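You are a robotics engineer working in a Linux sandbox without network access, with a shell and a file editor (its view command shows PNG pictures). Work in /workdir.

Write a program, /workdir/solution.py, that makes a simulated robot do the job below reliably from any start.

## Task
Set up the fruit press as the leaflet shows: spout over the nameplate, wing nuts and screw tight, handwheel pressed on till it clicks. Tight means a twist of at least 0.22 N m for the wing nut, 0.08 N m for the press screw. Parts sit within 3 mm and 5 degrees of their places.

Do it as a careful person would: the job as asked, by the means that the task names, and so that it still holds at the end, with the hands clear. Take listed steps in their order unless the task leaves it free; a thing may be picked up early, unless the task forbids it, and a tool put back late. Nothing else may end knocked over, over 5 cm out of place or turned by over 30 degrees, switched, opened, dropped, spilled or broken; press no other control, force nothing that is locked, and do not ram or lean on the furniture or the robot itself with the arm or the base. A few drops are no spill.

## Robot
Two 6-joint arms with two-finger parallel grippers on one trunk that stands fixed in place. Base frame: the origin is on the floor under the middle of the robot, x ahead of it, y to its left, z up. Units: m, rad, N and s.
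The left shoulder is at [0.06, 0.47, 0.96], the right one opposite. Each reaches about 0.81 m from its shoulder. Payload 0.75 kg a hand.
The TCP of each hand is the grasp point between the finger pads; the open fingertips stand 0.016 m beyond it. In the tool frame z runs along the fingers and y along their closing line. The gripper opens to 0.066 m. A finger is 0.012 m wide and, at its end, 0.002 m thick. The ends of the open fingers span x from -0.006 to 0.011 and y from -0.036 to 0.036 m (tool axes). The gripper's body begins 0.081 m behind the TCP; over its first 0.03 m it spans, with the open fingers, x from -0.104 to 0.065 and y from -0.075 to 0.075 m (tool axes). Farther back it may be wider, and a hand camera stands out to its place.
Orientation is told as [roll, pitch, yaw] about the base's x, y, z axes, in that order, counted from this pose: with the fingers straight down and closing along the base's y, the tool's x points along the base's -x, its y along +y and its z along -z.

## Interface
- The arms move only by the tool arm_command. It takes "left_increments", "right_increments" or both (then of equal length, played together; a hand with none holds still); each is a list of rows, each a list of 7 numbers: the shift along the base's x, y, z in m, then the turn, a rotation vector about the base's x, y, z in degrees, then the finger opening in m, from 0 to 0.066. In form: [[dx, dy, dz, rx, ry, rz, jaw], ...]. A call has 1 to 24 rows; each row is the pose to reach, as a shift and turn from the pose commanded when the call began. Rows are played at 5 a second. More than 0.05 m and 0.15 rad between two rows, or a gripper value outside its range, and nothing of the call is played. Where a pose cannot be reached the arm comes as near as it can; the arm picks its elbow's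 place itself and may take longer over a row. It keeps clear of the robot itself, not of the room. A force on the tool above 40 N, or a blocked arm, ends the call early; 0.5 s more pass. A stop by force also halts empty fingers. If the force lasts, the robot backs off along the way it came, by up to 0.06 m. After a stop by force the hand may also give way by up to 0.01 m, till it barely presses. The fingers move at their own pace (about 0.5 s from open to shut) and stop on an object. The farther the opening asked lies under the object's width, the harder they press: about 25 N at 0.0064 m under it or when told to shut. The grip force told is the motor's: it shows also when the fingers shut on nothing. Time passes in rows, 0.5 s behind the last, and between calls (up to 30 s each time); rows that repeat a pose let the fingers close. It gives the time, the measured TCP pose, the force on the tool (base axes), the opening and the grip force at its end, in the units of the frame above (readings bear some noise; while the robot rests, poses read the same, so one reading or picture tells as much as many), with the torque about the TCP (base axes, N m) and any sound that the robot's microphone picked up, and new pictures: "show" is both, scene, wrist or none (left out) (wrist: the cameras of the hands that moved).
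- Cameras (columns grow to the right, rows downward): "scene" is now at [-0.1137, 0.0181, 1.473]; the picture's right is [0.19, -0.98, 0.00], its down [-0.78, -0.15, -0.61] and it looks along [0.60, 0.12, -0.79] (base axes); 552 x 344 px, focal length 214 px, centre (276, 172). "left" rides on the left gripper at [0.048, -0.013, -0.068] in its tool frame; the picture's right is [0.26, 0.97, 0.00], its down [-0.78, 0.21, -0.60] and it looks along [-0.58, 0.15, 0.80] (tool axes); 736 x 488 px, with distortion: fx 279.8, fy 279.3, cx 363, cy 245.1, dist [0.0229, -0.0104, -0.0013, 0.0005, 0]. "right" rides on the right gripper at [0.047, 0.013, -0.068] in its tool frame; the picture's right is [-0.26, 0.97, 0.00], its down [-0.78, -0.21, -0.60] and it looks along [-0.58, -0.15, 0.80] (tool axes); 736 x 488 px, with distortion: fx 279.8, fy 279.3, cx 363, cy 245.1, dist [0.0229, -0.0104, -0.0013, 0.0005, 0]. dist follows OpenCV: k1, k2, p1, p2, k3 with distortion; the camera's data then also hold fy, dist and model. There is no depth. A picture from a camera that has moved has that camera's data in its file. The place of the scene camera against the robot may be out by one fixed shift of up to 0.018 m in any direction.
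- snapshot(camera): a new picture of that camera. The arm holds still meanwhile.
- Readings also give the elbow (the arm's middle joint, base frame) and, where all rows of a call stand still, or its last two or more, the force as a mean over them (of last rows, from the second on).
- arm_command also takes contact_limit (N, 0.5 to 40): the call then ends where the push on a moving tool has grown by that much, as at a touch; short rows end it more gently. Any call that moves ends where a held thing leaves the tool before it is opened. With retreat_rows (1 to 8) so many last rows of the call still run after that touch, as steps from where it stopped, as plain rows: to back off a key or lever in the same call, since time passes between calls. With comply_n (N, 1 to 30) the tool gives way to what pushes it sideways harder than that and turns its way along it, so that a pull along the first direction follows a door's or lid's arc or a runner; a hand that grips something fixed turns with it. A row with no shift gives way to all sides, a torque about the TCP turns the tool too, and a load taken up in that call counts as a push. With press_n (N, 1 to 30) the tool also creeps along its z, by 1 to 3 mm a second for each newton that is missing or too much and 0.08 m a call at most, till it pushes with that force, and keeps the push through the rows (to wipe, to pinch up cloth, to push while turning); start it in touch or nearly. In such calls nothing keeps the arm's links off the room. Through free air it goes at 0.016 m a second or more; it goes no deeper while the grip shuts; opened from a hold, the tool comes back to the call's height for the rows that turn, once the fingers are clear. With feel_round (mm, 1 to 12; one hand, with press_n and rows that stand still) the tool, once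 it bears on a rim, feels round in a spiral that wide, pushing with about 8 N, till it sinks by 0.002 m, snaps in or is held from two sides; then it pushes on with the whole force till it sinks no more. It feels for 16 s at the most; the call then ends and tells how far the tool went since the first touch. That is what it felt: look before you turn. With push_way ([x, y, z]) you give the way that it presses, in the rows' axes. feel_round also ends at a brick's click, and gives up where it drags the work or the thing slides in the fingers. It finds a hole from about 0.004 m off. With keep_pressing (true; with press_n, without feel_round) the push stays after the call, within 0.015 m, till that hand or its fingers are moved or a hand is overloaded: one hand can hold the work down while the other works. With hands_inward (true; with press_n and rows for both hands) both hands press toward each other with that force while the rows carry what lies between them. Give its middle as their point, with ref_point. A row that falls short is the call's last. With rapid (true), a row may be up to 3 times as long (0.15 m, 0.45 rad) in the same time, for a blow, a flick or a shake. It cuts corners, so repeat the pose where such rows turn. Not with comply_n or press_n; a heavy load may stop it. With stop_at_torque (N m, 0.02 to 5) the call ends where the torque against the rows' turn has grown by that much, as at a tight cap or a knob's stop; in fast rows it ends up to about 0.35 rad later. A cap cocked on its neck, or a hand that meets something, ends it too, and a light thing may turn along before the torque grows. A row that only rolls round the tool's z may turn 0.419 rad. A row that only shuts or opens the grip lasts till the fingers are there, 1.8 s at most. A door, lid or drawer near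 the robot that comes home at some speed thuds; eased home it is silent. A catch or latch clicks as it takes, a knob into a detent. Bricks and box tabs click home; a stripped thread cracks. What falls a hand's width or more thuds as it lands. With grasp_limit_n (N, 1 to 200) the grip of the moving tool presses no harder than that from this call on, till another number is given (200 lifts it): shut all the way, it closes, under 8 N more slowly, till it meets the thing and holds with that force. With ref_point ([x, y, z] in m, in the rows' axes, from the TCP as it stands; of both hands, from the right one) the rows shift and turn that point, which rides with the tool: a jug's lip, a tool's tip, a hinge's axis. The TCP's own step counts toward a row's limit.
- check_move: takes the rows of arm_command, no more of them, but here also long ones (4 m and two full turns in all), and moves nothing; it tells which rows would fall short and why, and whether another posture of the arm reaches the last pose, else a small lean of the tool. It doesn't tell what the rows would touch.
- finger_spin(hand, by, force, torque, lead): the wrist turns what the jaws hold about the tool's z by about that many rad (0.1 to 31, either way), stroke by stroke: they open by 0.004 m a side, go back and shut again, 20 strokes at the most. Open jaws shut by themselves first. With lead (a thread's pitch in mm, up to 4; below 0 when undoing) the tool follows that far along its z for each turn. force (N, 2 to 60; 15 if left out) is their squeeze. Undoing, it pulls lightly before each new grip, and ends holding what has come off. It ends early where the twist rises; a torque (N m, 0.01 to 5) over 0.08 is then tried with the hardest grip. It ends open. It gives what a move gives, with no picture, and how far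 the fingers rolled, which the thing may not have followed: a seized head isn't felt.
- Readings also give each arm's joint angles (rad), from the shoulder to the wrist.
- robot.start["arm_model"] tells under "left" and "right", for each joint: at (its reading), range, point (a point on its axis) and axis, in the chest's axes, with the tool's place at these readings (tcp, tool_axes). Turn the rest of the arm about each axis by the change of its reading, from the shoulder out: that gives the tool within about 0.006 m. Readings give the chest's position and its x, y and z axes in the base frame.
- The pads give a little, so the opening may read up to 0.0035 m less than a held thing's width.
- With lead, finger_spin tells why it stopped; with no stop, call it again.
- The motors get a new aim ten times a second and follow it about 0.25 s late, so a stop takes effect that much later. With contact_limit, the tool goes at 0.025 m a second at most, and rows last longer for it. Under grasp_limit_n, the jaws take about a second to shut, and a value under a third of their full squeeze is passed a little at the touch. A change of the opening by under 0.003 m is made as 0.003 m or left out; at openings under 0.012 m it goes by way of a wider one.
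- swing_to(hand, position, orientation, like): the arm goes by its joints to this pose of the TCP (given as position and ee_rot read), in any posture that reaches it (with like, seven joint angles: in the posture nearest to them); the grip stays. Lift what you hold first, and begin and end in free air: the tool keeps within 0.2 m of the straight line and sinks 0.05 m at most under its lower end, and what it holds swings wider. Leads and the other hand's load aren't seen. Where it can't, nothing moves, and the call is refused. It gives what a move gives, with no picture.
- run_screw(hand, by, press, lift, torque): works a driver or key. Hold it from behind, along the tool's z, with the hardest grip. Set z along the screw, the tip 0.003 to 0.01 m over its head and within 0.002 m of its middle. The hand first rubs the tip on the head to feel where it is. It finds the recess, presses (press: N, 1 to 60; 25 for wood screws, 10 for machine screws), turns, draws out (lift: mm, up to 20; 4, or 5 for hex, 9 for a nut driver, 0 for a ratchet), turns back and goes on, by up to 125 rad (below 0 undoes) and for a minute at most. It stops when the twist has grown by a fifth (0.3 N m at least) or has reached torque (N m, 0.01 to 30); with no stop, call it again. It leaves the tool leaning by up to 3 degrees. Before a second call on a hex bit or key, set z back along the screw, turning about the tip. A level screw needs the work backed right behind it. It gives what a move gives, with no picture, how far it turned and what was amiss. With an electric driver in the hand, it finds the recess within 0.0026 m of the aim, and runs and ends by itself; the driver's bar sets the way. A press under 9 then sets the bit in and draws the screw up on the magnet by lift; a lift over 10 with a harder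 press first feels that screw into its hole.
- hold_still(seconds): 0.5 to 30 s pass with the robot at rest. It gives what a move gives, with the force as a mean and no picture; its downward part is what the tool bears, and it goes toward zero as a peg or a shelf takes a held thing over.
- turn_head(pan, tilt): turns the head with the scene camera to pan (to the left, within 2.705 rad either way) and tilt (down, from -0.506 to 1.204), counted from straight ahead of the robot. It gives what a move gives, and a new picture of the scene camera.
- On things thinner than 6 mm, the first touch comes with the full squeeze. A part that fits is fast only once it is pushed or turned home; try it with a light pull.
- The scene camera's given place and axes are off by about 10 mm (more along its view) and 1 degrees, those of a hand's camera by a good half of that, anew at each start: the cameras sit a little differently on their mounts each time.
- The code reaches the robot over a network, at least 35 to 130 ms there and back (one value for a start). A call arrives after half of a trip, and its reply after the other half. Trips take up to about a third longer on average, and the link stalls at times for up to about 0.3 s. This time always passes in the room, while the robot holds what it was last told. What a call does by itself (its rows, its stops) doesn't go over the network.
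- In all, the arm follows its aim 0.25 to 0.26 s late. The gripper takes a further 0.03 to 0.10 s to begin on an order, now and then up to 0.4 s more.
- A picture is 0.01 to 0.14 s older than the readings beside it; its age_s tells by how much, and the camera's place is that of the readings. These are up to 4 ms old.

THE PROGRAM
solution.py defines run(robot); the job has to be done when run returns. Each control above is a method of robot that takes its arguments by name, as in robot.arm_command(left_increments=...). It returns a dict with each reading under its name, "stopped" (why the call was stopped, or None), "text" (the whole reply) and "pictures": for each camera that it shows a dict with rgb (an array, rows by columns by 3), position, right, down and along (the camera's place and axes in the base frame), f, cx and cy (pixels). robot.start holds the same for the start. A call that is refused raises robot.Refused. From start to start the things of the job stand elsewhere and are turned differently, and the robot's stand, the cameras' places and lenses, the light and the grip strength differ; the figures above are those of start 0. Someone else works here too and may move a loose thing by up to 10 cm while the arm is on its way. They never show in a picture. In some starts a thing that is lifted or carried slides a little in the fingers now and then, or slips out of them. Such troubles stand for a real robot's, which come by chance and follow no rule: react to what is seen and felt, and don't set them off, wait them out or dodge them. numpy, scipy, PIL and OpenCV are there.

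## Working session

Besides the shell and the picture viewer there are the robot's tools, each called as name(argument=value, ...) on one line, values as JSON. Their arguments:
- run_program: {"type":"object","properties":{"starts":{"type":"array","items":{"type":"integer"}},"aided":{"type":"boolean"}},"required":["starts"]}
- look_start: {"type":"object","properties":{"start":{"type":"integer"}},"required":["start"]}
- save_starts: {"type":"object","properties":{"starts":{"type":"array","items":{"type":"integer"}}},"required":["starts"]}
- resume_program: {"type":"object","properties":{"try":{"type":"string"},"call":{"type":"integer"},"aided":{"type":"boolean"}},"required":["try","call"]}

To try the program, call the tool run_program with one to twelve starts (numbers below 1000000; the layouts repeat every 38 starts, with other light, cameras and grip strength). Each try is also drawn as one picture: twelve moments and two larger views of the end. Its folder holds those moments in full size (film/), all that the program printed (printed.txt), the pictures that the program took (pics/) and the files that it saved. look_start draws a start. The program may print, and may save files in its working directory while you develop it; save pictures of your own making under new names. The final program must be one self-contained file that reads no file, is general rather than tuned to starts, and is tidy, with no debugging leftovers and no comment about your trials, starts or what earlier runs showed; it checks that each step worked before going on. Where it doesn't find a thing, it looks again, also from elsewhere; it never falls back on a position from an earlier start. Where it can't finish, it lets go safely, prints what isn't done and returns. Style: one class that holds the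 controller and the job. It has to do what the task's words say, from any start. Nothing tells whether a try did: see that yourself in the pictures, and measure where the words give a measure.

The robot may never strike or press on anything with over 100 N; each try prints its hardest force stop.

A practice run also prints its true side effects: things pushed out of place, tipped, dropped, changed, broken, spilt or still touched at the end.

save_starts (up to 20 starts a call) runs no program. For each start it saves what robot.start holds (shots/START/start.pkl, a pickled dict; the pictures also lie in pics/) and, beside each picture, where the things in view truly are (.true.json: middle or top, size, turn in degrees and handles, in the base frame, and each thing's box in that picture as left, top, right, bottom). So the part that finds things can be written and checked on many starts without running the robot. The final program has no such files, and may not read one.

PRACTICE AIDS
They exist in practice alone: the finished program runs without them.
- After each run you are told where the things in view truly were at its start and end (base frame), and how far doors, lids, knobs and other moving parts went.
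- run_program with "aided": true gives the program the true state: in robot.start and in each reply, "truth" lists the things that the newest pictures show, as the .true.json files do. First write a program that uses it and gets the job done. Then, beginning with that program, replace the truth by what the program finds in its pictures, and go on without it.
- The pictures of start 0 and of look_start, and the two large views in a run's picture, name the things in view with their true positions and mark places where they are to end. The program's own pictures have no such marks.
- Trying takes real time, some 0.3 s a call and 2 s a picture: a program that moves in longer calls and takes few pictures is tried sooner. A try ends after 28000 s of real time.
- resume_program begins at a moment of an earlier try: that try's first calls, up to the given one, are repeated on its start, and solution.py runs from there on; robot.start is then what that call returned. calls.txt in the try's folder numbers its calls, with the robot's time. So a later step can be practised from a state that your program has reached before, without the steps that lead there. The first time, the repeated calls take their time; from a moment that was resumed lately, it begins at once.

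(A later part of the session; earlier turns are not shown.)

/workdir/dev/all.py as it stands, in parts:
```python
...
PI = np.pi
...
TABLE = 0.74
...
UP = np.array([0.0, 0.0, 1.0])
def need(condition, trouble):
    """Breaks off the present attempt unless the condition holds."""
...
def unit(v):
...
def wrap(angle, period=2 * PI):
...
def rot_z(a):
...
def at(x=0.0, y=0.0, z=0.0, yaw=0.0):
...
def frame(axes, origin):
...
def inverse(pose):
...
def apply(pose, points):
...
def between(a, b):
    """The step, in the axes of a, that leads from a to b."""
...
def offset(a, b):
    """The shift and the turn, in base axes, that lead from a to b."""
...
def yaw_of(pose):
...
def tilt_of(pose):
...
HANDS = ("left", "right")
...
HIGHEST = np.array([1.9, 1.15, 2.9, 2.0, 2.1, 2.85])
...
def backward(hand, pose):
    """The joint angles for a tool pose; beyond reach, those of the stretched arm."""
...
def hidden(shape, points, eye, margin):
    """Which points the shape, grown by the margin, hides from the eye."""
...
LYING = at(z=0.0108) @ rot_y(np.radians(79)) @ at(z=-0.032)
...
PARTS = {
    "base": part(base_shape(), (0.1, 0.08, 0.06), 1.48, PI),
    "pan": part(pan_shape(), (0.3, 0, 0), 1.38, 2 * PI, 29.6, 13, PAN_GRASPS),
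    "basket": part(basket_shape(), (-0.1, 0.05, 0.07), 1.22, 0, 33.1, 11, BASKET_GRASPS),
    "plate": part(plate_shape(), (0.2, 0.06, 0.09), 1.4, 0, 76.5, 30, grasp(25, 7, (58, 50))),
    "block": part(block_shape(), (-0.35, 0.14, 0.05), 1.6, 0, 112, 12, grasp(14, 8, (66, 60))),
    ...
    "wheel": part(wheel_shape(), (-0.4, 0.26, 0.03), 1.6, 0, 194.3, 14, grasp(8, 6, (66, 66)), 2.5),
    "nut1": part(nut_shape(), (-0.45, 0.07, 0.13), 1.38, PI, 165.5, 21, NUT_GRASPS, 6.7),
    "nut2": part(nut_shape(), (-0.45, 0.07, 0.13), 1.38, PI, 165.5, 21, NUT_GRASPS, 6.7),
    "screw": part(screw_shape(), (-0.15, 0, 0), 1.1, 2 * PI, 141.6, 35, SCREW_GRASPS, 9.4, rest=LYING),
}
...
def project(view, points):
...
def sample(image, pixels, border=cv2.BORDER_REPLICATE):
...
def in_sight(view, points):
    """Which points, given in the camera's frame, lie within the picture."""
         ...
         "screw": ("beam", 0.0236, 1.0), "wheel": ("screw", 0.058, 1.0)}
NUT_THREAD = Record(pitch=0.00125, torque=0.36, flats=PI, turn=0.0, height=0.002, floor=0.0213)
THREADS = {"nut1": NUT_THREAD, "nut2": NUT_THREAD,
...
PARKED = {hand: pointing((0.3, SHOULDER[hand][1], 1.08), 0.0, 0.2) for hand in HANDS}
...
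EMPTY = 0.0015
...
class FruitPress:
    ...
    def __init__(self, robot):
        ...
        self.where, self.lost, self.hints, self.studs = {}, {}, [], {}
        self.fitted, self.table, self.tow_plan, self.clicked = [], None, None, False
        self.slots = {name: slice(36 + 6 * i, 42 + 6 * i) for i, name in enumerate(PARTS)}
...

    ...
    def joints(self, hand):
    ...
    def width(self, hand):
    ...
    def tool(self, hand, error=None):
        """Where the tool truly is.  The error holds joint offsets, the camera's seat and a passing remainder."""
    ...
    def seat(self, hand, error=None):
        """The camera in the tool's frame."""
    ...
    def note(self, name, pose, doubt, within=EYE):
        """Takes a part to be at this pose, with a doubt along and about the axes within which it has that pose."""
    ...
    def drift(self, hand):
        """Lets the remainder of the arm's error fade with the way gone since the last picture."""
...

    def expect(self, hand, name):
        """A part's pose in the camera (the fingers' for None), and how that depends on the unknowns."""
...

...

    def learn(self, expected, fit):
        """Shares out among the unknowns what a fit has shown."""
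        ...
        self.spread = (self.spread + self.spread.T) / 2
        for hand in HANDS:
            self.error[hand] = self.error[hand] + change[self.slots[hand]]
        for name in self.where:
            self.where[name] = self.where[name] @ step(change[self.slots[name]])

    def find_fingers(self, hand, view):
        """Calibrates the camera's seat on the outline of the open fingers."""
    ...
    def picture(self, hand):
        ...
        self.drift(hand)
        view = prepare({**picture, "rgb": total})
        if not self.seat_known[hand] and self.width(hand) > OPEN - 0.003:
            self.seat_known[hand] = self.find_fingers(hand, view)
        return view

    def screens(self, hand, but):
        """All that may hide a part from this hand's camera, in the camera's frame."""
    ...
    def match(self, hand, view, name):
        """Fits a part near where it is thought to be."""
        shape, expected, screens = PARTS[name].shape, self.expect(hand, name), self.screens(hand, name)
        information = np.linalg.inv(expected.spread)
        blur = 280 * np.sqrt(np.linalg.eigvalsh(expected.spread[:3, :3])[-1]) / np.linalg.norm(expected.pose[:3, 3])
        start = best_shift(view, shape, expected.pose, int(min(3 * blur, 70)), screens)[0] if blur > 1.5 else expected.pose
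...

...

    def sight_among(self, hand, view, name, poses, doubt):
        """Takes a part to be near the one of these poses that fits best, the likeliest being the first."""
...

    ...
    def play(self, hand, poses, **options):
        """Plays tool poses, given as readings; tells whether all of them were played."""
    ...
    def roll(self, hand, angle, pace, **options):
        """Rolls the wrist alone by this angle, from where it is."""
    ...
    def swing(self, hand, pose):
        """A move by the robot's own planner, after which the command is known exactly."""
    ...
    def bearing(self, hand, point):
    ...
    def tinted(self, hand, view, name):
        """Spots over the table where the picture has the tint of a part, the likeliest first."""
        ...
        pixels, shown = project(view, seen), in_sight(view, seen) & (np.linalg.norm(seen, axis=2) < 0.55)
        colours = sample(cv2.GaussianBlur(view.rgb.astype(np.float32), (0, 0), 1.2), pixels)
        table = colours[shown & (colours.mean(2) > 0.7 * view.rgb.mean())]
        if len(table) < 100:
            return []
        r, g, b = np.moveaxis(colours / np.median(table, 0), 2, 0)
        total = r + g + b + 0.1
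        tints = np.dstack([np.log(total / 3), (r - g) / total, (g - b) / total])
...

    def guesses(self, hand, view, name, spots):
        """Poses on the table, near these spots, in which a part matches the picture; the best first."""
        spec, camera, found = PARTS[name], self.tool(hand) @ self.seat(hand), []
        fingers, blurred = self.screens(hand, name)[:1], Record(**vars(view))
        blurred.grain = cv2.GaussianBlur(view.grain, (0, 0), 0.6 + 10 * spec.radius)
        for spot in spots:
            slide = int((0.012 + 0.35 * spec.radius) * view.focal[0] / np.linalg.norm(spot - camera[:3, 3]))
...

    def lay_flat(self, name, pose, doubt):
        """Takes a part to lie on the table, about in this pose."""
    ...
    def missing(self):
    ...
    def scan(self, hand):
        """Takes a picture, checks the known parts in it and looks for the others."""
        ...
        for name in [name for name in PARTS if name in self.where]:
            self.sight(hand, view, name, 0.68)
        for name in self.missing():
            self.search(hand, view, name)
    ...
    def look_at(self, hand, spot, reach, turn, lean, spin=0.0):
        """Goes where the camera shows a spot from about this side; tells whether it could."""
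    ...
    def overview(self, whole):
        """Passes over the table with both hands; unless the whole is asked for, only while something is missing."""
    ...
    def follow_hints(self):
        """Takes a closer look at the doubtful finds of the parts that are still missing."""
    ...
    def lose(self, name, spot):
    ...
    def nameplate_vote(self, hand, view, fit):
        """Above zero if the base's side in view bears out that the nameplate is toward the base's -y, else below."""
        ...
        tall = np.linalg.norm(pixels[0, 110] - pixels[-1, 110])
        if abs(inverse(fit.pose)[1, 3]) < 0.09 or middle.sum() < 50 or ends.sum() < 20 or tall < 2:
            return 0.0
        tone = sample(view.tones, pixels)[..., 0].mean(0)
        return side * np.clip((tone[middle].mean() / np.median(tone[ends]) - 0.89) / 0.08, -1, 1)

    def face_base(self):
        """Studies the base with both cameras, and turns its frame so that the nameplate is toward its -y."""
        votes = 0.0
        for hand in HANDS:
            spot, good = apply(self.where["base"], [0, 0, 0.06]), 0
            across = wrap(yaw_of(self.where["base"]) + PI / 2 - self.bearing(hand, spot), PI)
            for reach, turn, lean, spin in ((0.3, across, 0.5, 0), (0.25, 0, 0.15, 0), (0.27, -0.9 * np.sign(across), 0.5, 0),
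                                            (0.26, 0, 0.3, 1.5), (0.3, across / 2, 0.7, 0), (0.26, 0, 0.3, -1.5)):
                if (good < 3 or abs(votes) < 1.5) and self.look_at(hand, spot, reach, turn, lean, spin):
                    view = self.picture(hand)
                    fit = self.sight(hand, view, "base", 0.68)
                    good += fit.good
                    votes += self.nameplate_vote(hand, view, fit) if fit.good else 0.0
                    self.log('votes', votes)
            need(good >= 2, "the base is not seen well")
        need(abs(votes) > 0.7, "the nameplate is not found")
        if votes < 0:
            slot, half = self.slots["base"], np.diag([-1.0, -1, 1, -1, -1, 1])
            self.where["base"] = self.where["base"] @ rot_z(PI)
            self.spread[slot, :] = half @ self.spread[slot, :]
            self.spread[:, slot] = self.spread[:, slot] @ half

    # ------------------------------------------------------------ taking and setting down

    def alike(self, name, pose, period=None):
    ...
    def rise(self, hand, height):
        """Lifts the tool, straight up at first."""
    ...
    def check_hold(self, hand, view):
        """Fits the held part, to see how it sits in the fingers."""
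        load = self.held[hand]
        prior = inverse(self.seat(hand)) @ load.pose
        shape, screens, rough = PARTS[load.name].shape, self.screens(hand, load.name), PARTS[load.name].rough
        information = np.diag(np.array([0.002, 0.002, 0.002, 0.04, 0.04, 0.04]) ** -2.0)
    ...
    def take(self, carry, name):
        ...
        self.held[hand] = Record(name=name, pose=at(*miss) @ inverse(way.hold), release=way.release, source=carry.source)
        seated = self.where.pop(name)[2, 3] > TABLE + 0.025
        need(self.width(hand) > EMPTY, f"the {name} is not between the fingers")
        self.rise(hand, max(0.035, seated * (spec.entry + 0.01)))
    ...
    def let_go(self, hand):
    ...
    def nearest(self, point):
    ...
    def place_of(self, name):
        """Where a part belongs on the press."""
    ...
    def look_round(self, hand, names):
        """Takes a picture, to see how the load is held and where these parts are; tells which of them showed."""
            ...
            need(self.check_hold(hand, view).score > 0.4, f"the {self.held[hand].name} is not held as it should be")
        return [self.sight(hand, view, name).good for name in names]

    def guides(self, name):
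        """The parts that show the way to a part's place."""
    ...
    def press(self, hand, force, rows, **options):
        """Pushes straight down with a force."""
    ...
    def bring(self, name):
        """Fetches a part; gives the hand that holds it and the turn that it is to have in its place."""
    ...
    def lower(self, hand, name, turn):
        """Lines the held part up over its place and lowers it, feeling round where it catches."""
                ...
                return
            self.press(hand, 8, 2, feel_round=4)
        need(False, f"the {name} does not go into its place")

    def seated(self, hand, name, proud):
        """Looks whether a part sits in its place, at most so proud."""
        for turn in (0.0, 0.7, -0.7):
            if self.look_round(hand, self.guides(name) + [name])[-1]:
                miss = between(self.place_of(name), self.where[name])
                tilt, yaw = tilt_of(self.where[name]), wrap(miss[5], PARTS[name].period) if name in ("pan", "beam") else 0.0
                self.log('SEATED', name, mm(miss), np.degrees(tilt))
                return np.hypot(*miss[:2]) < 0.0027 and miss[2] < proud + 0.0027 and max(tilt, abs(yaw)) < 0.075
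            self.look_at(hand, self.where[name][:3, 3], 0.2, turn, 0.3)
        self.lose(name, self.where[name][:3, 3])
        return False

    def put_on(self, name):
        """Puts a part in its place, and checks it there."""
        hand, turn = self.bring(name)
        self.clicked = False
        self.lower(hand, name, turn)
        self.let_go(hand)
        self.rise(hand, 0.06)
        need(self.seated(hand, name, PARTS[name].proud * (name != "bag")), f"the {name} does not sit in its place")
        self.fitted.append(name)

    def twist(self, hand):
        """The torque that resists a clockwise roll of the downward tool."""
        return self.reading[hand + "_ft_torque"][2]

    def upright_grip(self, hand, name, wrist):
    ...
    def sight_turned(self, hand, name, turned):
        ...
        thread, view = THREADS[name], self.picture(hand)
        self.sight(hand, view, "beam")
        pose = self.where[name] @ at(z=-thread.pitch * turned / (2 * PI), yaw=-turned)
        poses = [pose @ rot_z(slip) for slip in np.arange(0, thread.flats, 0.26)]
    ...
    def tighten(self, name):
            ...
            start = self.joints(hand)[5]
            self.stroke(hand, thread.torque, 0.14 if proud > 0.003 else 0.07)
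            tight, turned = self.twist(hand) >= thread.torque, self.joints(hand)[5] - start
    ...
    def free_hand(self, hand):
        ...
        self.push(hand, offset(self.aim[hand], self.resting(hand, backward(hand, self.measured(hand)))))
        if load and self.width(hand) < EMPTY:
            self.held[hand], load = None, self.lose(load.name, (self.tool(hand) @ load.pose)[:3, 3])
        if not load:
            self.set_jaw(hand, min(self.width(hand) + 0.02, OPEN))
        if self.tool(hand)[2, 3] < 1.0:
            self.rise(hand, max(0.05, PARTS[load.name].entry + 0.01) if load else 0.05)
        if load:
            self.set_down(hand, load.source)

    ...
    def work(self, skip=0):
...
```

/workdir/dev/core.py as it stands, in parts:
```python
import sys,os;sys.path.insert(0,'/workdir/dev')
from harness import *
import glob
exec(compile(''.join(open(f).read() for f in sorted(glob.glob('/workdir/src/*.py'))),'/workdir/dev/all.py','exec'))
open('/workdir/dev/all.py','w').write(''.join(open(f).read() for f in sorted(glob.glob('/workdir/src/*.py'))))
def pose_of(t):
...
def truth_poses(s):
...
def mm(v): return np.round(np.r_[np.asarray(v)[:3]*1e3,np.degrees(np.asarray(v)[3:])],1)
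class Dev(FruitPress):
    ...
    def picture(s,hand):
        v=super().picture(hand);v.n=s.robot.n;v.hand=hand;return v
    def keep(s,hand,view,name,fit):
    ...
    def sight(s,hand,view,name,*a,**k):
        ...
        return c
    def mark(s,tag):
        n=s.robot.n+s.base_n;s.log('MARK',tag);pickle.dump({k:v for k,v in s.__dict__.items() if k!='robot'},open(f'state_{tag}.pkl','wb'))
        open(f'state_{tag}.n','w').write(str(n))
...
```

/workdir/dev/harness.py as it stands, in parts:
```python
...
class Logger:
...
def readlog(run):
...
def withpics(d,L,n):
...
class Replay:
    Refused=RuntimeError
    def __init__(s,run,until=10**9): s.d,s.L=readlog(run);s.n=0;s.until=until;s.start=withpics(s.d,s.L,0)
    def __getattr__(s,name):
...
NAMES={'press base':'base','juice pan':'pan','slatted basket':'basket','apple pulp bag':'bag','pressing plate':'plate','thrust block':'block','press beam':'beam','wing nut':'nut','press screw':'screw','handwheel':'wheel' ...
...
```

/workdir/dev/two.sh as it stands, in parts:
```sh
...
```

```bash
cd /workdir; python3 -c "
import sys;sys.path.insert(0,'dev')
from core import *
def row(n,r):
    if 'right_position' not in r: return
    T=frame(Rotation.from_euler('xyz',r['right_ee_rot']).as_matrix(),r['right_position'])
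    print(n,'q %.3f yaw %.1f w %.4f g %.1f'%(r['right_joint angles'][6],np.degrees(yaw_of(T)),r['right_gripper_width'],r['right_grasp_force']),r['right_ft_torque'],r['right_force'],np.round(r['right_position'],4),r['clock'],[(t['name'],t['yaw'],np.round(t['centre'],4).tolist()) for t in r.get('truth',[]) if t['name']=='wing nut' and t['centre'][2]>.8])
d,L=readlog('035_start117')
for n in list(range(455,468))+list(range(480,495)): 
    row(n,L[n][2])
    if L[n][0]=='snapshot': print(n,[(t['yaw'],np.round(t['centre'],4).tolist()) for t in L[n][2].get('truth',[]) if t['name']=='wing nut' and t['centre'][2]>.8])
d,L=readlog('036_start117')
for n in range(len(L)): row(n,L[n][2])
print(L[-1][2].get('truth'))
"|cut -c1-230
```

```text
455 q -0.648 yaw 80.7 w 0.0165 g 33.3 [-0.05, 0.15, -0.02] [-0.3, -1.0, 1.0] [ 0.3836 -0.1425  0.9282] 678.2 [('wing nut', 84.0, [0.386, -0.147, 0.917])]
456 q 0.953 yaw -11.0 w 0.0165 g 33.2 [-0.08, 0.03, 0.06] [-0.3, 1.0, -0.4] [ 0.3837 -0.1427  0.9279] 686.8 [('wing nut', -8.0, [0.386, -0.147, 0.916])]
457 q 2.491 yaw -99.2 w 0.0165 g 33.0 [-0.1, -0.06, 0.05] [-0.2, 0.3, 0.2] [ 0.3833 -0.1431  0.9275] 692.0 [('wing nut', -96.0, [0.386, -0.147, 0.916])]
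458 q 2.489 yaw -99.2 w 0.0165 g 32.6 [-0.1, -0.16, 0.04] [-0.8, -0.6, 1.1] [ 0.3833 -0.1431  0.9275] 693.2 [('wing nut', -96.0, [0.386, -0.147, 0.916])]
459 q 2.487 yaw -99.2 w 0.0537 g 0.2 [-0.05, -0.01, 0.0] [0.2, 0.4, 0.0] [ 0.3829 -0.1426  0.9276] 694.3 [('wing nut', -96.0, [0.386, -0.147, 0.916])]
460 q -0.646 yaw 80.4 w 0.0537 g 0.1 [0.04, -0.04, -0.03] [0.9, 0.7, -0.8] [ 0.3837 -0.1426  0.9276] 697.1 [('wing nut', -96.0, [0.386, -0.147, 0.916])]
461 [(-96.0, [0.386, -0.147, 0.916])]
462 q -0.648 yaw 80.5 w 0.0165 g 32.8 [0.06, -0.23, -0.03] [-0.7, -0.3, -0.2] [ 0.3833 -0.1433  0.9276] 698.9 [('wing nut', -96.0, [0.386, -0.147, 0.916])]
463 q 0.230 yaw 30.3 w 0.0165 g 33.0 [0.05, -0.07, -0.08] [-0.3, 0.4, -1.3] [ 0.3829 -0.1432  0.9274] 704.1 [('wing nut', -145.0, [0.386, -0.147, 0.916])]
464 q 0.232 yaw 30.3 w 0.0165 g 33.3 [-0.15, 0.03, 0.16] [2.0, 1.0, 1.0] [ 0.3829 -0.1432  0.9274] 705.2 [('wing nut', -145.0, [0.386, -0.147, 0.916])]
465 q 0.244 yaw 29.6 w 0.0165 g 33.2 [-0.05, 0.0, 0.3] [0.7, 0.9, 0.6] [ 0.3828 -0.1432  0.9274] 706.4 [('wing nut', -145.0, [0.386, -0.147, 0.916])]
466 q 0.265 yaw 28.4 w 0.0165 g 33.4 [0.07, 0.03, 0.29] [2.1, 0.3, 0.4] [ 0.3828 -0.1433  0.9274] 707.6 [('wing nut', -146.0, [0.386, -0.147, 0.916])]
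467 q 0.283 yaw 27.3 w 0.0167 g 33.2 [0.07, -0.01, 0.32] [-1.0, -0.7, -0.1] [ 0.383  -0.1431  0.9275] 708.8 [('wing nut', -146.0, [0.386, -0.147, 0.916])]
480 q 0.548 yaw 12.3 w 0.0174 g 33.0 [0.07, -0.07, 0.23] [-2.9, -2.2, 0.5] [ 0.3813 -0.1436  0.9275] 724.3 [('wing nut', -150.0, [0.386, -0.147, 0.916])]
481 q 0.559 yaw 11.6 w 0.0174 g 32.6 [-0.1, 0.03, 0.27] [-1.2, -0.8, 1.7] [ 0.3813 -0.1435  0.9275] 725.5 [('wing nut', -150.0, [0.386, -0.147, 0.916])]
482 q 0.578 yaw 10.6 w 0.0174 g 33.1 [-0.1, 0.1, 0.27] [-0.6, -0.3, 4.1] [ 0.3812 -0.1435  0.9275] 726.7 [('wing nut', -150.0, [0.386, -0.147, 0.916])]
483 q 0.604 yaw 9.1 w 0.0174 g 32.9 [-0.03, -0.01, 0.31] [-2.6, -1.8, 4.0] [ 0.3808 -0.1434  0.9274] 727.8 [('wing nut', -150.0, [0.386, -0.147, 0.916])]
484 q 0.646 yaw 6.6 w 0.0172 g 32.7 [-0.05, -0.02, 0.05] [-3.2, -3.1, 4.4] [ 0.3803 -0.1432  0.9274] 729.0 [('wing nut', -150.0, [0.386, -0.147, 0.916])]
485 q 1.957 yaw -68.3 w 0.0240 g 32.9 [0.02, -0.04, 0.41] [2.1, 0.8, 0.2] [ 0.3801 -0.1435  0.9275] 734.8 [('wing nut', 166.0, [0.386, -0.147, 0.916])]
486 q 1.960 yaw -68.3 w 0.0238 g 33.0 [0.16, 0.15, 0.66] [1.5, -0.4, 0.8] [ 0.3801 -0.1434  0.9275] 735.9 [('wing nut', 165.0, [0.386, -0.147, 0.916])]
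487 q 1.962 yaw -68.3 w 0.0238 g 32.8 [0.04, -0.05, 0.36] [-0.6, -1.2, -0.2] [ 0.3801 -0.1434  0.9275] 737.1 [('wing nut', 165.0, [0.386, -0.147, 0.916])]
488 q 1.995 yaw -70.2 w 0.0537 g 0.1 [0.03, -0.01, 0.01] [-0.9, -1.2, -1.1] [ 0.3801 -0.1434  0.9276] 738.3 [('wing nut', 165.0, [0.386, -0.147, 0.916])]
489 [(165.0, [0.386, -0.147, 0.916])]
490 q 2.035 yaw -72.5 w 0.0537 g 0.0 [0.08, -0.03, 0.01] [-0.3, 1.1, -2.5] [ 0.3786 -0.1439  0.9483] 740.1 [('wing nut', 165.0, [0.386, -0.147, 0.916])]
491 q 2.023 yaw -71.5 w 0.0537 g 0.0 [0.06, -0.08, -0.02] [0.4, 0.5, -1.8] [ 0.3784 -0.1439  0.9855] 741.5 [('wing nut', 165.0, [0.386, -0.147, 0.916])]
492 [(165.0, [0.386, -0.147, 0.916])]
493 q 0.061 yaw 42.0 w 0.0658 g 0.1 [-0.05, 0.11, -0.01] [3.1, 2.8, 1.0] [ 0.356  -0.1595  1.0343] 746.4 [('wing nut', 165.0, [0.386, -0.147, 0.916])]
494 [(165.0, [0.386, -0.147, 0.916])]
0 q -0.649 yaw 80.4 w 0.0537 g 0.1 [0.02, -0.05, -0.03] [-0.7, 0.3, -0.8] [ 0.3838 -0.1427  0.9277] 697.2 [('wing nut', -96.0, [0.386, -0.147, 0.916])]
1 q -1.047 yaw 103.3 w 0.0537 g 0.0 [0.08, -0.04, -0.03] [-2.5, -2.2, -0.7] [ 0.3829 -0.1434  0.9278] 698.8 [('wing nut', -96.0, [0.386, -0.147, 0.916])]
2 q -0.260 yaw 58.3 w 0.0537 g 0.0 [0.04, -0.11, 0.02] [-0.1, -0.6, -0.7] [ 0.3832 -0.1436  0.9279] 700.8 [('wing nut', -96.0, [0.386, -0.147, 0.916])]
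3 q -0.255 yaw 57.8 w 0.0178 g 33.2 [-0.17, -0.01, 0.03] [1.2, 0.3, 0.2] [ 0.3828 -0.1439  0.928 ] 702.0 [('wing nut', -96.0, [0.386, -0.147, 0.916])]
4 q 1.248 yaw -28.5 w 0.0180 g 33.0 [0.27, -0.06, 0.82] [2.4, -0.5, 1.1] [ 0.3846 -0.1439  0.9281] 707.3 [('wing nut', -163.0, [0.386, -0.147, 0.916])]
5 q 1.389 yaw -36.3 w 0.0174 g 33.1 [0.14, -0.05, 0.25] [2.5, 1.9, -0.1] [ 0.3849 -0.144   0.928 ] 708.8 [('wing nut', -172.0, [0.386, -0.147, 0.916])]
6 q 1.391 yaw -36.4 w 0.0174 g 32.3 [0.05, 0.16, 0.43] [2.5, 2.0, 0.7] [ 0.385 -0.144  0.928] 710.0 [('wing nut', -172.0, [0.386, -0.147, 0.916])]
7 q 1.400 yaw -36.8 w 0.0174 g 33.4 [0.15, 0.18, 0.67] [2.2, -0.5, 1.2] [ 0.385 -0.144  0.928] 711.1 [('wing nut', -173.0, [0.386, -0.147, 0.916])]
8 q 1.398 yaw -36.8 w 0.0172 g 32.6 [0.12, 0.05, 0.24] [1.3, 0.7, -0.3] [ 0.385 -0.144  0.928] 712.3 [('wing nut', -173.0, [0.386, -0.147, 0.916])]
9 q 1.414 yaw -37.6 w 0.0541 g 0.2 [0.03, -0.02, 0.05] [0.4, 0.7, -0.6] [ 0.385 -0.144  0.928] 713.5 [('wing nut', -173.0, [0.386, -0.147, 0.916])]
[{'name': 'press base', 'centre': [0.391, -0.047, 0.833], 'size': [0.26, 0.16, 0.186], 'yaw': -93.0, 'tilt': 0, 'foot_top_z': [0.74, 0.926]}, {'name': 'juice pan', 'centre': [0.375, -0.046, 0.782], 'size': [0.14, 0.17, 0.024], 'ya
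```

```bash
cd /workdir; cat > /tmp/ed.py <<'E'
def sub(p,a,b,n=1):
    p='/workdir/src/'+p+'.py';s=open(p).read();assert s.count(a)>=1,(p,a);assert n==0 or s.count(a)==n,(p,a,s.count(a));open(p,'w').write(s.replace(a,b))
def func(p,name,new):
    import re
    p='/workdir/src/'+p+'.py';s=open(p).read();m=re.search(r'^( *)def '+name+r'\(.*?(?=^\1def |^\1# ---|^def |^\S|\Z)',s,re.S|re.M) if False else None
    L=s.split('\n');i=[k for k,l in enumerate(L) if l.lstrip().startswith('def '+name+'(')];assert len(i)==1,(p,name,i);i=i[0];ind=len(L[i])-len(L[i].lstrip());j=i+1
    while j<len(L) and (not L[j].strip() or len(L[j])-len(L[j].lstrip())>ind): j+=1
    while not L[j-1].strip(): j-=1
    open(p,'w').write('\n'.join(L[:i]+new.strip('\n').split('\n')+L[j:]))
E
cp /tmp/ed.py dev/ed.py; python3 - <<'E'
import sys;sys.path.insert(0,'/workdir/dev')
from ed import *
func('c_cam','prepare','''
def prepare(picture, gain=1.0):
    """A picture as brightness and two colour contrasts, with its lens."""
    rgb = np.asarray(picture["rgb"], np.float32)
    r, g, b = cv2.split(rgb * gain)
    tones = cv2.GaussianBlur(cv2.merge([(r + g + b) / 3, (r - g) * 1.2, ((r + g) / 2 - b) * 1.2]), (0, 0), 0.6)
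    smooth = cv2.GaussianBlur(tones, (0, 0), 1.0)
    gx, gy = cv2.Sobel(smooth, -1, 1, 0) / 8, cv2.Sobel(smooth, -1, 0, 1) / 8
    xx, xy, yy = (gx * gx).sum(2), (gx * gy).sum(2), (gy * gy).sum(2)
    return Record(rgb=rgb, tones=tones, grain=np.dstack([xx - yy, 2 * xy]) / (xx + yy + 16)[..., None],
                  slope=np.sqrt(xx + yy), focal=np.array([picture["f"], picture["fy"]]),
                  centre=np.array([picture["cx"], picture["cy"]]), lens=np.array(picture["dist"], float))


def suited(view, name):
    """The picture as it suits a part: the bright steel of the screw has only faint edges."""
    return view.keen if name == "screw" else view
''')
sub('e_ctl','''        view = prepare({**picture, "rgb": total})
''','''        view = prepare({**picture, "rgb": total})
        view.keen = prepare({**picture, "rgb": total}, 2.0)
''')
sub('e_ctl','''        shape, expected, screens = PARTS[name].shape, self.expect(hand, name), self.screens(hand, name)
        information = np.linalg.inv(expected.spread)
''','''        shape, expected, screens = PARTS[name].shape, self.expect(hand, name), self.screens(hand, name)
        view, information = suited(view, name), np.linalg.inv(expected.spread)
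''')
sub('e_ctl','''self.fitted, self.table, self.tow_plan, self.clicked = [], None, None, False''','''self.fitted, self.table, self.votes, self.clicked = [], None, 0.0, False''')
sub('e_ctl','''    def expect(self, hand, name):''','''    def on_press(self, name):
        return name in self.where and self.where[name][2, 3] > TABLE + 0.025

    def loosen(self, shift):
        """Allows for the press having slid so far over the table, with all that is on it."""
        base, rates = self.where["base"], np.zeros((len(self.spread), 3))
        slides = [base @ slide @ inverse(base) for slide in (at(1e-5), at(y=1e-5), at(yaw=7e-5))]
        for name in ["base"] + list(filter(self.on_press, PARTS)):
            rates[self.slots[name]] = np.transpose([between(self.where[name], slide @ self.where[name]) for slide in slides])
        self.spread += rates @ rates.T * (shift / 1e-5) ** 2

    def expect(self, hand, name):''')
sub('e_ctl','''    def sight_among(self''','''    def sight_press(self, hand, view, name):
        """Sights a part of the press; where it does not show as expected, tries whether the press has slid."""
        fit, before = self.sight(hand, view, name, 0.65), self.spread.copy()
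        if fit.good or fit.count < 25:
            return fit.good
        if fit.count > 60:
            self.loosen(0.005)
            if self.match(hand, view, name).score > max(0.65, fit.score + 0.1) and self.sight(hand, view, name).good:
                return True
            self.spread = before
        return self.sight(hand, view, name).good

    def sight_among(self''')
# finding
sub('e_find','''        colours = sample(cv2.GaussianBlur(view.rgb.astype(np.float32), (0, 0), 1.2), pixels)
        table = colours[shown & (colours.mean(2) > 0.7 * view.rgb.mean())]
        if len(table) < 100:
            return []
        r, g, b = np.moveaxis(colours / np.median(table, 0), 2, 0)
''','''        colours = sample(cv2.GaussianBlur(view.rgb, (0, 0), 1.2), pixels)
        table = colours[shown & (colours.mean(2) > 0.7 * view.rgb.mean())]
        if len(table) < 100:
            return []
        view.table = np.median(table, 0)
        r, g, b = np.moveaxis(colours / view.table, 2, 0)
''')
sub('e_find','''        fingers, blurred = self.screens(hand, name)[:1], Record(**vars(view))
        blurred.grain = cv2.GaussianBlur(view.grain, (0, 0), 0.6 + 10 * spec.radius)
''','''        fingers, blurred = self.screens(hand, name)[:1], Record(**vars(view))
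        blurred.grain = cv2.GaussianBlur(suited(view, name).grain, (0, 0), 0.6 + 10 * spec.radius)
''')
func('e_find','search','''
    def glint(self, hand, view, pose):
        """How far the screw at this pose in the camera shows light and shade, with plain table all round it."""
        angle = np.arange(40) * PI / 20
        around = apply(pose @ inverse(LYING), np.c_[0.052 * np.cos(angle), 0.034 * np.sin(angle), 0 * angle])
        shown = in_sight(view, around)
        for shape, place in self.screens(hand, "screw"):
            shown &= ~hidden(shape, apply(inverse(place), around), inverse(place)[:3, 3], 0.004)
        pixels = project(view, around)[None]
        colour = np.log((sample(cv2.GaussianBlur(view.rgb, (0, 0), 2), pixels)[0] + 1) / view.table)
        calm = sample(cv2.GaussianBlur(view.slope, (0, 0), 2), pixels)[0] < 1.5 + 2 * np.percentile(view.slope, 25)
        plain = shown & calm & (np.abs(colour.mean(1)) < 0.4) & (np.ptp(colour, axis=1) < 0.12)
        body = np.mgrid[0:0.001, -0.004:0.0041:0.002, 0:0.064:0.002].reshape(3, -1).T
        dark, light = np.percentile(sample(view.tones, project(view, apply(pose, body))[None])[0, :, 0], [5, 95])
        return min(1, plain.sum() / max(0.7 * shown.sum(), 6)) * min(1, (light - dark) / (0.55 * view.table.mean()))

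    def search(self, hand, view, name, centre=UP, radius=np.inf):
        """Looks for a part that lies anywhere on the table, or within a radius.  A doubtful find is kept as a hint,
        and counts once a close look from elsewhere bears it out."""
        spec, best, camera = PARTS[name], Record(quality=0.0), self.tool(hand) @ self.seat(hand)
        spots = [spot for spot in self.tinted(hand, view, name) if np.hypot(*(spot - centre)[:2]) < radius]
        before = dict(self.where), self.spread.copy()
        for pose in self.guesses(hand, view, name, spots[:2 if spec.radius > 0.06 else 6])[:5]:
            self.lay_flat(name, pose, 0.005)
            fit = self.match(hand, view, name)
            fit.start, fit.quality = pose, (fit.score + fit.likeness) * min(1, fit.share / (0.45 if name == "base" else 0.8))
            fit.quality *= self.glint(hand, view, fit.pose) if name == "screw" else 1.0
            best = max(best, fit, key=lambda option: option.quality)
        self.where, self.spread = before
        self.log('search', hand, name, round(best.quality, 2), best.start[:2, 3].round(3) if best.quality else '')
        if best.quality < 0.6 * spec.sure:
            return False
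        find = Record(name=name, quality=best.quality, spot=(camera @ best.pose)[:3, 3], eye=camera[:3, 3])
        borne_out = np.linalg.norm(best.pose[:3, 3]) < 0.35 and any(
            hint.name == name and hint.quality > 0.85 * spec.sure and np.linalg.norm(hint.spot - find.spot) < 0.008
            and np.linalg.norm(hint.eye - find.eye) > 0.04 for hint in self.hints)
        if best.quality < spec.sure * (0.85 if borne_out else 1.0):
            self.hints.append(find)
            return False
        self.lay_flat(name, best.start, 0.005)
        self.learn(self.expect(hand, name), best)
        self.lost.pop(name, None)
        return True
''')
sub('e_find','''            self.sight(hand, view, name, 0.68)
        for name in self.missing():''','''            fit = self.sight(hand, view, name, 0.68)
            if name == "base" and fit.good and not self.fitted:
                self.votes += self.nameplate_vote(hand, view, fit)
        for name in self.missing():''')
sub('e_find','''        for hand in HANDS:
            self.swing(hand, PARKED[hand])
        self.overview(True)
        self.follow_hints()
''','''        if not self.where:
            for hand in HANDS:
                self.swing(hand, PARKED[hand])
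            self.overview(True)
''')
sub('e_find','''        if abs(inverse(fit.pose)[1, 3]) < 0.09 or middle.sum() < 50 or ends.sum() < 20 or tall < 2:
            return 0.0
        tone = sample(view.tones, pixels)[..., 0].mean(0)
        return side * np.clip((tone[middle].mean() / np.median(tone[ends]) - 0.89) / 0.08, -1, 1)
''','''        squareness = side * unit(inverse(fit.pose)[:3, 3] - face[6, 110])[1]
        if squareness < 0.15 or middle.sum() < 50 or ends.sum() < 20 or tall < 2:
            return 0.0
        tone = sample(view.tones, pixels)[..., 0].mean(0)
        plainness = np.clip((tone[middle].mean() / np.median(tone[ends]) - 0.89) / 0.08, -1, 1)
        return side * plainness * min(1, squareness / 0.3)
''')
func('e_find','face_base','''
    def face_base(self):
        """Studies the base with both cameras, and turns its frame so that the nameplate is toward its -y."""
        for hand in HANDS:
            base, good = self.where["base"], 0
            middle = apply(base, [0, 0, 0.06])
            across = wrap(yaw_of(base) + PI / 2 - self.bearing(hand, middle), PI)
            face = apply(base, [0, 0.079 * np.sign(np.sin(yaw_of(base) - self.bearing(hand, middle) - across)), 0.02])
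            for view in ((face, 0.3, across, 0.3), (middle, 0.25, 0, 0.15), (face, 0.26, across / 2, 0.45),
                         (middle, 0.27, -0.9 * np.sign(across), 0.5), (face, 0.24, across, 0.6), (middle, 0.26, 0, 0.3, 1.5)):
                if (good < 3 or abs(self.votes) < 2) and self.look_at(hand, *view):
                    picture = self.picture(hand)
                    fit = self.sight(hand, picture, "base", 0.68)
                    good += fit.good
                    self.votes += self.nameplate_vote(hand, picture, fit) if fit.good else 0.0
                    self.log('votes', self.votes)
            need(good >= 2, "the base is not seen well")
        need(abs(self.votes) > 0.9, "the nameplate is not found")
        if self.votes < 0:
            slot, half = self.slots["base"], np.diag([-1.0, -1, 1, -1, -1, 1])
            self.where["base"], self.votes = self.where["base"] @ rot_z(PI), -self.votes
            self.spread[slot, :] = half @ self.spread[slot, :]
            self.spread[:, slot] = self.spread[:, slot] @ half
''')
sub('b_parts','(-0.15, 0, 0), 1.1,','(-0.15, 0, 0), 1.0,')
sub('b_parts','NUT_GRASPS, 6.7)','NUT_GRASPS, 7.7)',2)
sub('f_skill','''        load = self.held[hand]
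        prior = inverse(self.seat(hand)) @ load.pose
''','''        load = self.held[hand]
        view, prior = suited(view, load.name), inverse(self.seat(hand)) @ load.pose
''')
sub('f_skill','''        seated = self.where.pop(name)[2, 3] > TABLE + 0.025
''','''        seated = self.on_press(name)
        del self.where[name]
''')
sub('g_job','''        return [self.sight(hand, view, name).good for name in names]''','''        return [self.sight_press(hand, view, name) if name in ["base"] + self.fitted else self.sight(hand, view, name).good
                for name in names]''')
sub('g_job','''            self.press(hand, 8, 2, feel_round=4)
''','''            self.press(hand, 8, 2, feel_round=4)
            self.loosen(0.002)
            self.look_round(hand, self.guides(name))
''')
func('g_job','seated','''
    def seated(self, hand, name, proud):
        """Looks whether a part sits in its place, at most so proud; in doubt, from other sides too."""
        seen, spot = False, self.where[name][:3, 3]
        for turn in (None, 0.0, 0.7, -0.7):
            if (turn is None or self.look_at(hand, spot, 0.2, turn, 0.3)) and self.look_round(hand, self.guides(name) + [name])[-1]:
                seen, miss, tilt = True, between(self.place_of(name), self.where[name]), tilt_of(self.where[name])
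                yaw = wrap(miss[5], PARTS[name].period) if name in ("pan", "beam") else 0.0
                self.log('SEATED', name, mm(miss), np.degrees(tilt))
                if np.hypot(*miss[:2]) < 0.0027 and miss[2] < proud + 0.0027 and max(tilt, abs(yaw)) < 0.075:
                    return True
        if not seen:
            self.lose(name, spot)
        return False
''')
func('g_job','put_on','''
    def put_on(self, name):
        """Puts a part in its place, and checks it there."""
        proud = 0.0 if name == "bag" else 1.3 * PARTS[name].proud
        if not (self.on_press(name) and self.seated(self.nearest(self.where[name][:3, 3]), name, proud)):
            hand, turn = self.bring(name)
            self.clicked = False
            self.lower(hand, name, turn)
            self.let_go(hand)
            self.rise(hand, 0.06)
            self.loosen(0.0005)
            need(self.seated(hand, name, proud), f"the {name} does not sit in its place")
        self.fitted.append(name)
''')
func('g_job','stroke','''
    def stroke(self, hand, torque, near):
        """Rolls the wrist on to the end of its range, or till the torque is there: slowly near the seat, and by small
        steps for a while after any resistance."""
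        wary = 0
        for _ in range(80):
            left = HIGHEST[5] - 0.35 - self.joints(hand)[5]
            wary = 10 if self.twist(hand) > 0.14 else wary - 1
            if self.twist(hand) >= torque or left < (-0.3 if wary > 0 else 0.1):
                return
            if wary > 0:
                self.play(hand, [self.aim[hand] @ rot_z(0.03)] * 3)
                self.log('more', self.twist(hand), self.joints(hand)[5], backward(hand, self.aim[hand])[5])
            elif not self.roll(hand, min(left, 0.35) if near else left, 0.05 if near else 0.14, stop_at_torque=0.12):
                wary = 6
''')
sub('g_job','''self.stroke(hand, thread.torque, 0.14 if proud > 0.003 else 0.07)''','''self.stroke(hand, thread.torque, proud < 0.002)''')
sub('g_job','''        self.sight(hand, view, "beam")
        pose =''','''        self.loosen(0.0003)
        self.sight_press(hand, view, "beam")
        pose =''')
sub('d_const','torque=0.36','torque=0.4')
sub('g_job','''        if load and self.width(hand) < EMPTY:
            self.held[hand], load = None, self.lose(load.name, (self.tool(hand) @ load.pose)[:3, 3])
''','''        if load and self.width(hand) < EMPTY:
            spot, self.held[hand] = (self.tool(hand) @ load.pose)[:3, 3], None
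            if load.source[2, 3] > TABLE + 0.025 and np.hypot(*(spot - load.source[:3, 3])[:2]) < 0.01:
                self.note(load.name, load.source, [0.002, 0.002, 0.003, 0.03, 0.03, 0.1])
            else:
                self.lose(load.name, spot)
            load = None
''')
E
python3 - <<'E'
p='/workdir/dev/core.py';s=open(p).read()
s=s.replace("v=super().picture(hand);v.n=s.robot.n;v.hand=hand;return v","v=super().picture(hand);v.n=s.robot.n;v.hand=hand;return v")
s=s.replace("""        n=s.robot.n+s.base_n;s.log('MARK',tag);""","""        n=s.robot.n+s.base_n;s.log('MARK',tag,s.reading['clock'],s.true_note(tag[:-1]));""")
s=s.replace("    def mark(s,tag):","""    def true_note(s,name):
        T=s.reading.get('truth') or [];b=[t for t in T if t['name']=='press base']
        if not b: return ''
        B=pose_of(b[0]);return [(mm(between(B,pose_of({**t,'name':t['name'].replace('press screw','')})))[[0,1,5]].tolist(),t['centre'][2],t['tilt']) for t in T if NAMES.get(t['name'])==name.rstrip('12') and t['centre'][2]>.775]
    def mark(s,tag):""")
open(p,'w').write(s)
p='/workdir/dev/harness.py';s=open(p).read()
s=s.replace("    Refused=RuntimeError\n","    class Refused(Exception): pass\n")
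open(p,'w').write(s)
E
cat > dev/t15.py <<'E'
from sv import *
os.chdir('/tmp')
RUNS=sorted(glob.glob('/workdir/runs/034_start*')+glob.glob('/workdir/runs/035_start*'))
class T(FruitPress):
    def log(s,*a): pass
    def picture(s,h): return s.v
for r in RUNS[int(sys.argv[1])::2]:
    d,L=readlog(r.split('/')[-1]);L=L[:34 if '132' in r else 27 if '035' in r else None];st=withpics(d,L,0);s=T(Record(start=st));S=int(r.split('start')[1]);P=truth_poses(S);P.update(truth_of(d,L));t=time.time();cal=set();print(S,end=' ')
    for h,rd,p,i in views(d,L):
        s.reading=rd;s.drift(h);s.v=v=prepare(p);v.keen=prepare(p,2)
        if h not in cal and s.find_fingers(h,v): cal.add(h)
        s.scan(h)
    out=[]
    for n in PARTS:
        if n not in s.where: out.append(n+' MISSING'+str([(round(h.quality,2),round(np.linalg.norm(h.spot-P[n][:3,3]),2)) for h in s.hints if h.name==n]));continue
        e=min((offset(P[m],s.where[n])[:3] for m in P if m.rstrip('12')==n.rstrip('12')),key=np.linalg.norm)
        if n=='base': e0=e
        if np.linalg.norm(e-e0)>.012: out.append(f'{n} {mm(e)}')
    print(round(time.time()-t),'s votes',round(s.votes*np.sign(np.cos(yaw_of(P['base'])-yaw_of(s.where['base']))),1),*out)
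E
sh dev/two.sh t15.py | sed 's/np.float[0-9]*//g'
```

```text
38 15 s votes 0.7 basket MISSING[((1.09), (0.04)), ((0.94), (0.01)), ((0.84), (0.18))] nut2 MISSING[((1.24), (0.87)), ((1.37), (0.87)), ((0.96), (0.31)), ((0.87), (0.32)), ((1.26), (0.01)), ((1.25), (0.01)), ((0.95), (0.27))] screw MISSING[((0.85), (0.53)), ((0.8), (0.53)), ((0.76), (0.53)), ((0.92), (0.12)), ((0.61), (0.12))]
46 11 s votes 1.6
53 12 s votes 3.2
57 13 s votes 2.5
63 11 s votes 2.3
66 10 s votes 2.7
114 13 s votes 1.6
124 12 s votes 3.5
43 12 s votes 4.6
49 11 s votes 2.6 plate [5.1 7.3 0.3] bag [33.1 12.2 -0.1] screw [25.2 -0.6 -0.2]
55 10 s votes 1.7
61 12 s votes 4.5
64 16 s votes 0.9
75 11 s votes 2.9
117 10 s votes 2.8
132 12 s votes 0.8
```

```bash
cd /workdir; python3 -c "
import sys;sys.path.insert(0,'dev')
from core import *
d,L=readlog('034_start49')
for n in ('apple pulp bag','press screw','pressing plate'): print(n,sorted({(tuple(t['centre'])) for _,_,r in L for t in r.get('truth',[]) if t['name']==n}))
"; cat > solution.py <<'E'
import sys; sys.path.insert(0,'/workdir/dev')
from core import *
def run(robot):
    Dev(Logger(robot)).work()
E
```

```text
apple pulp bag [(0.518, -0.438, 0.77)]
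press screw [(0.254, -0.39, 0.751)]
pressing plate [(0.34, 0.486, 0.763)]
```

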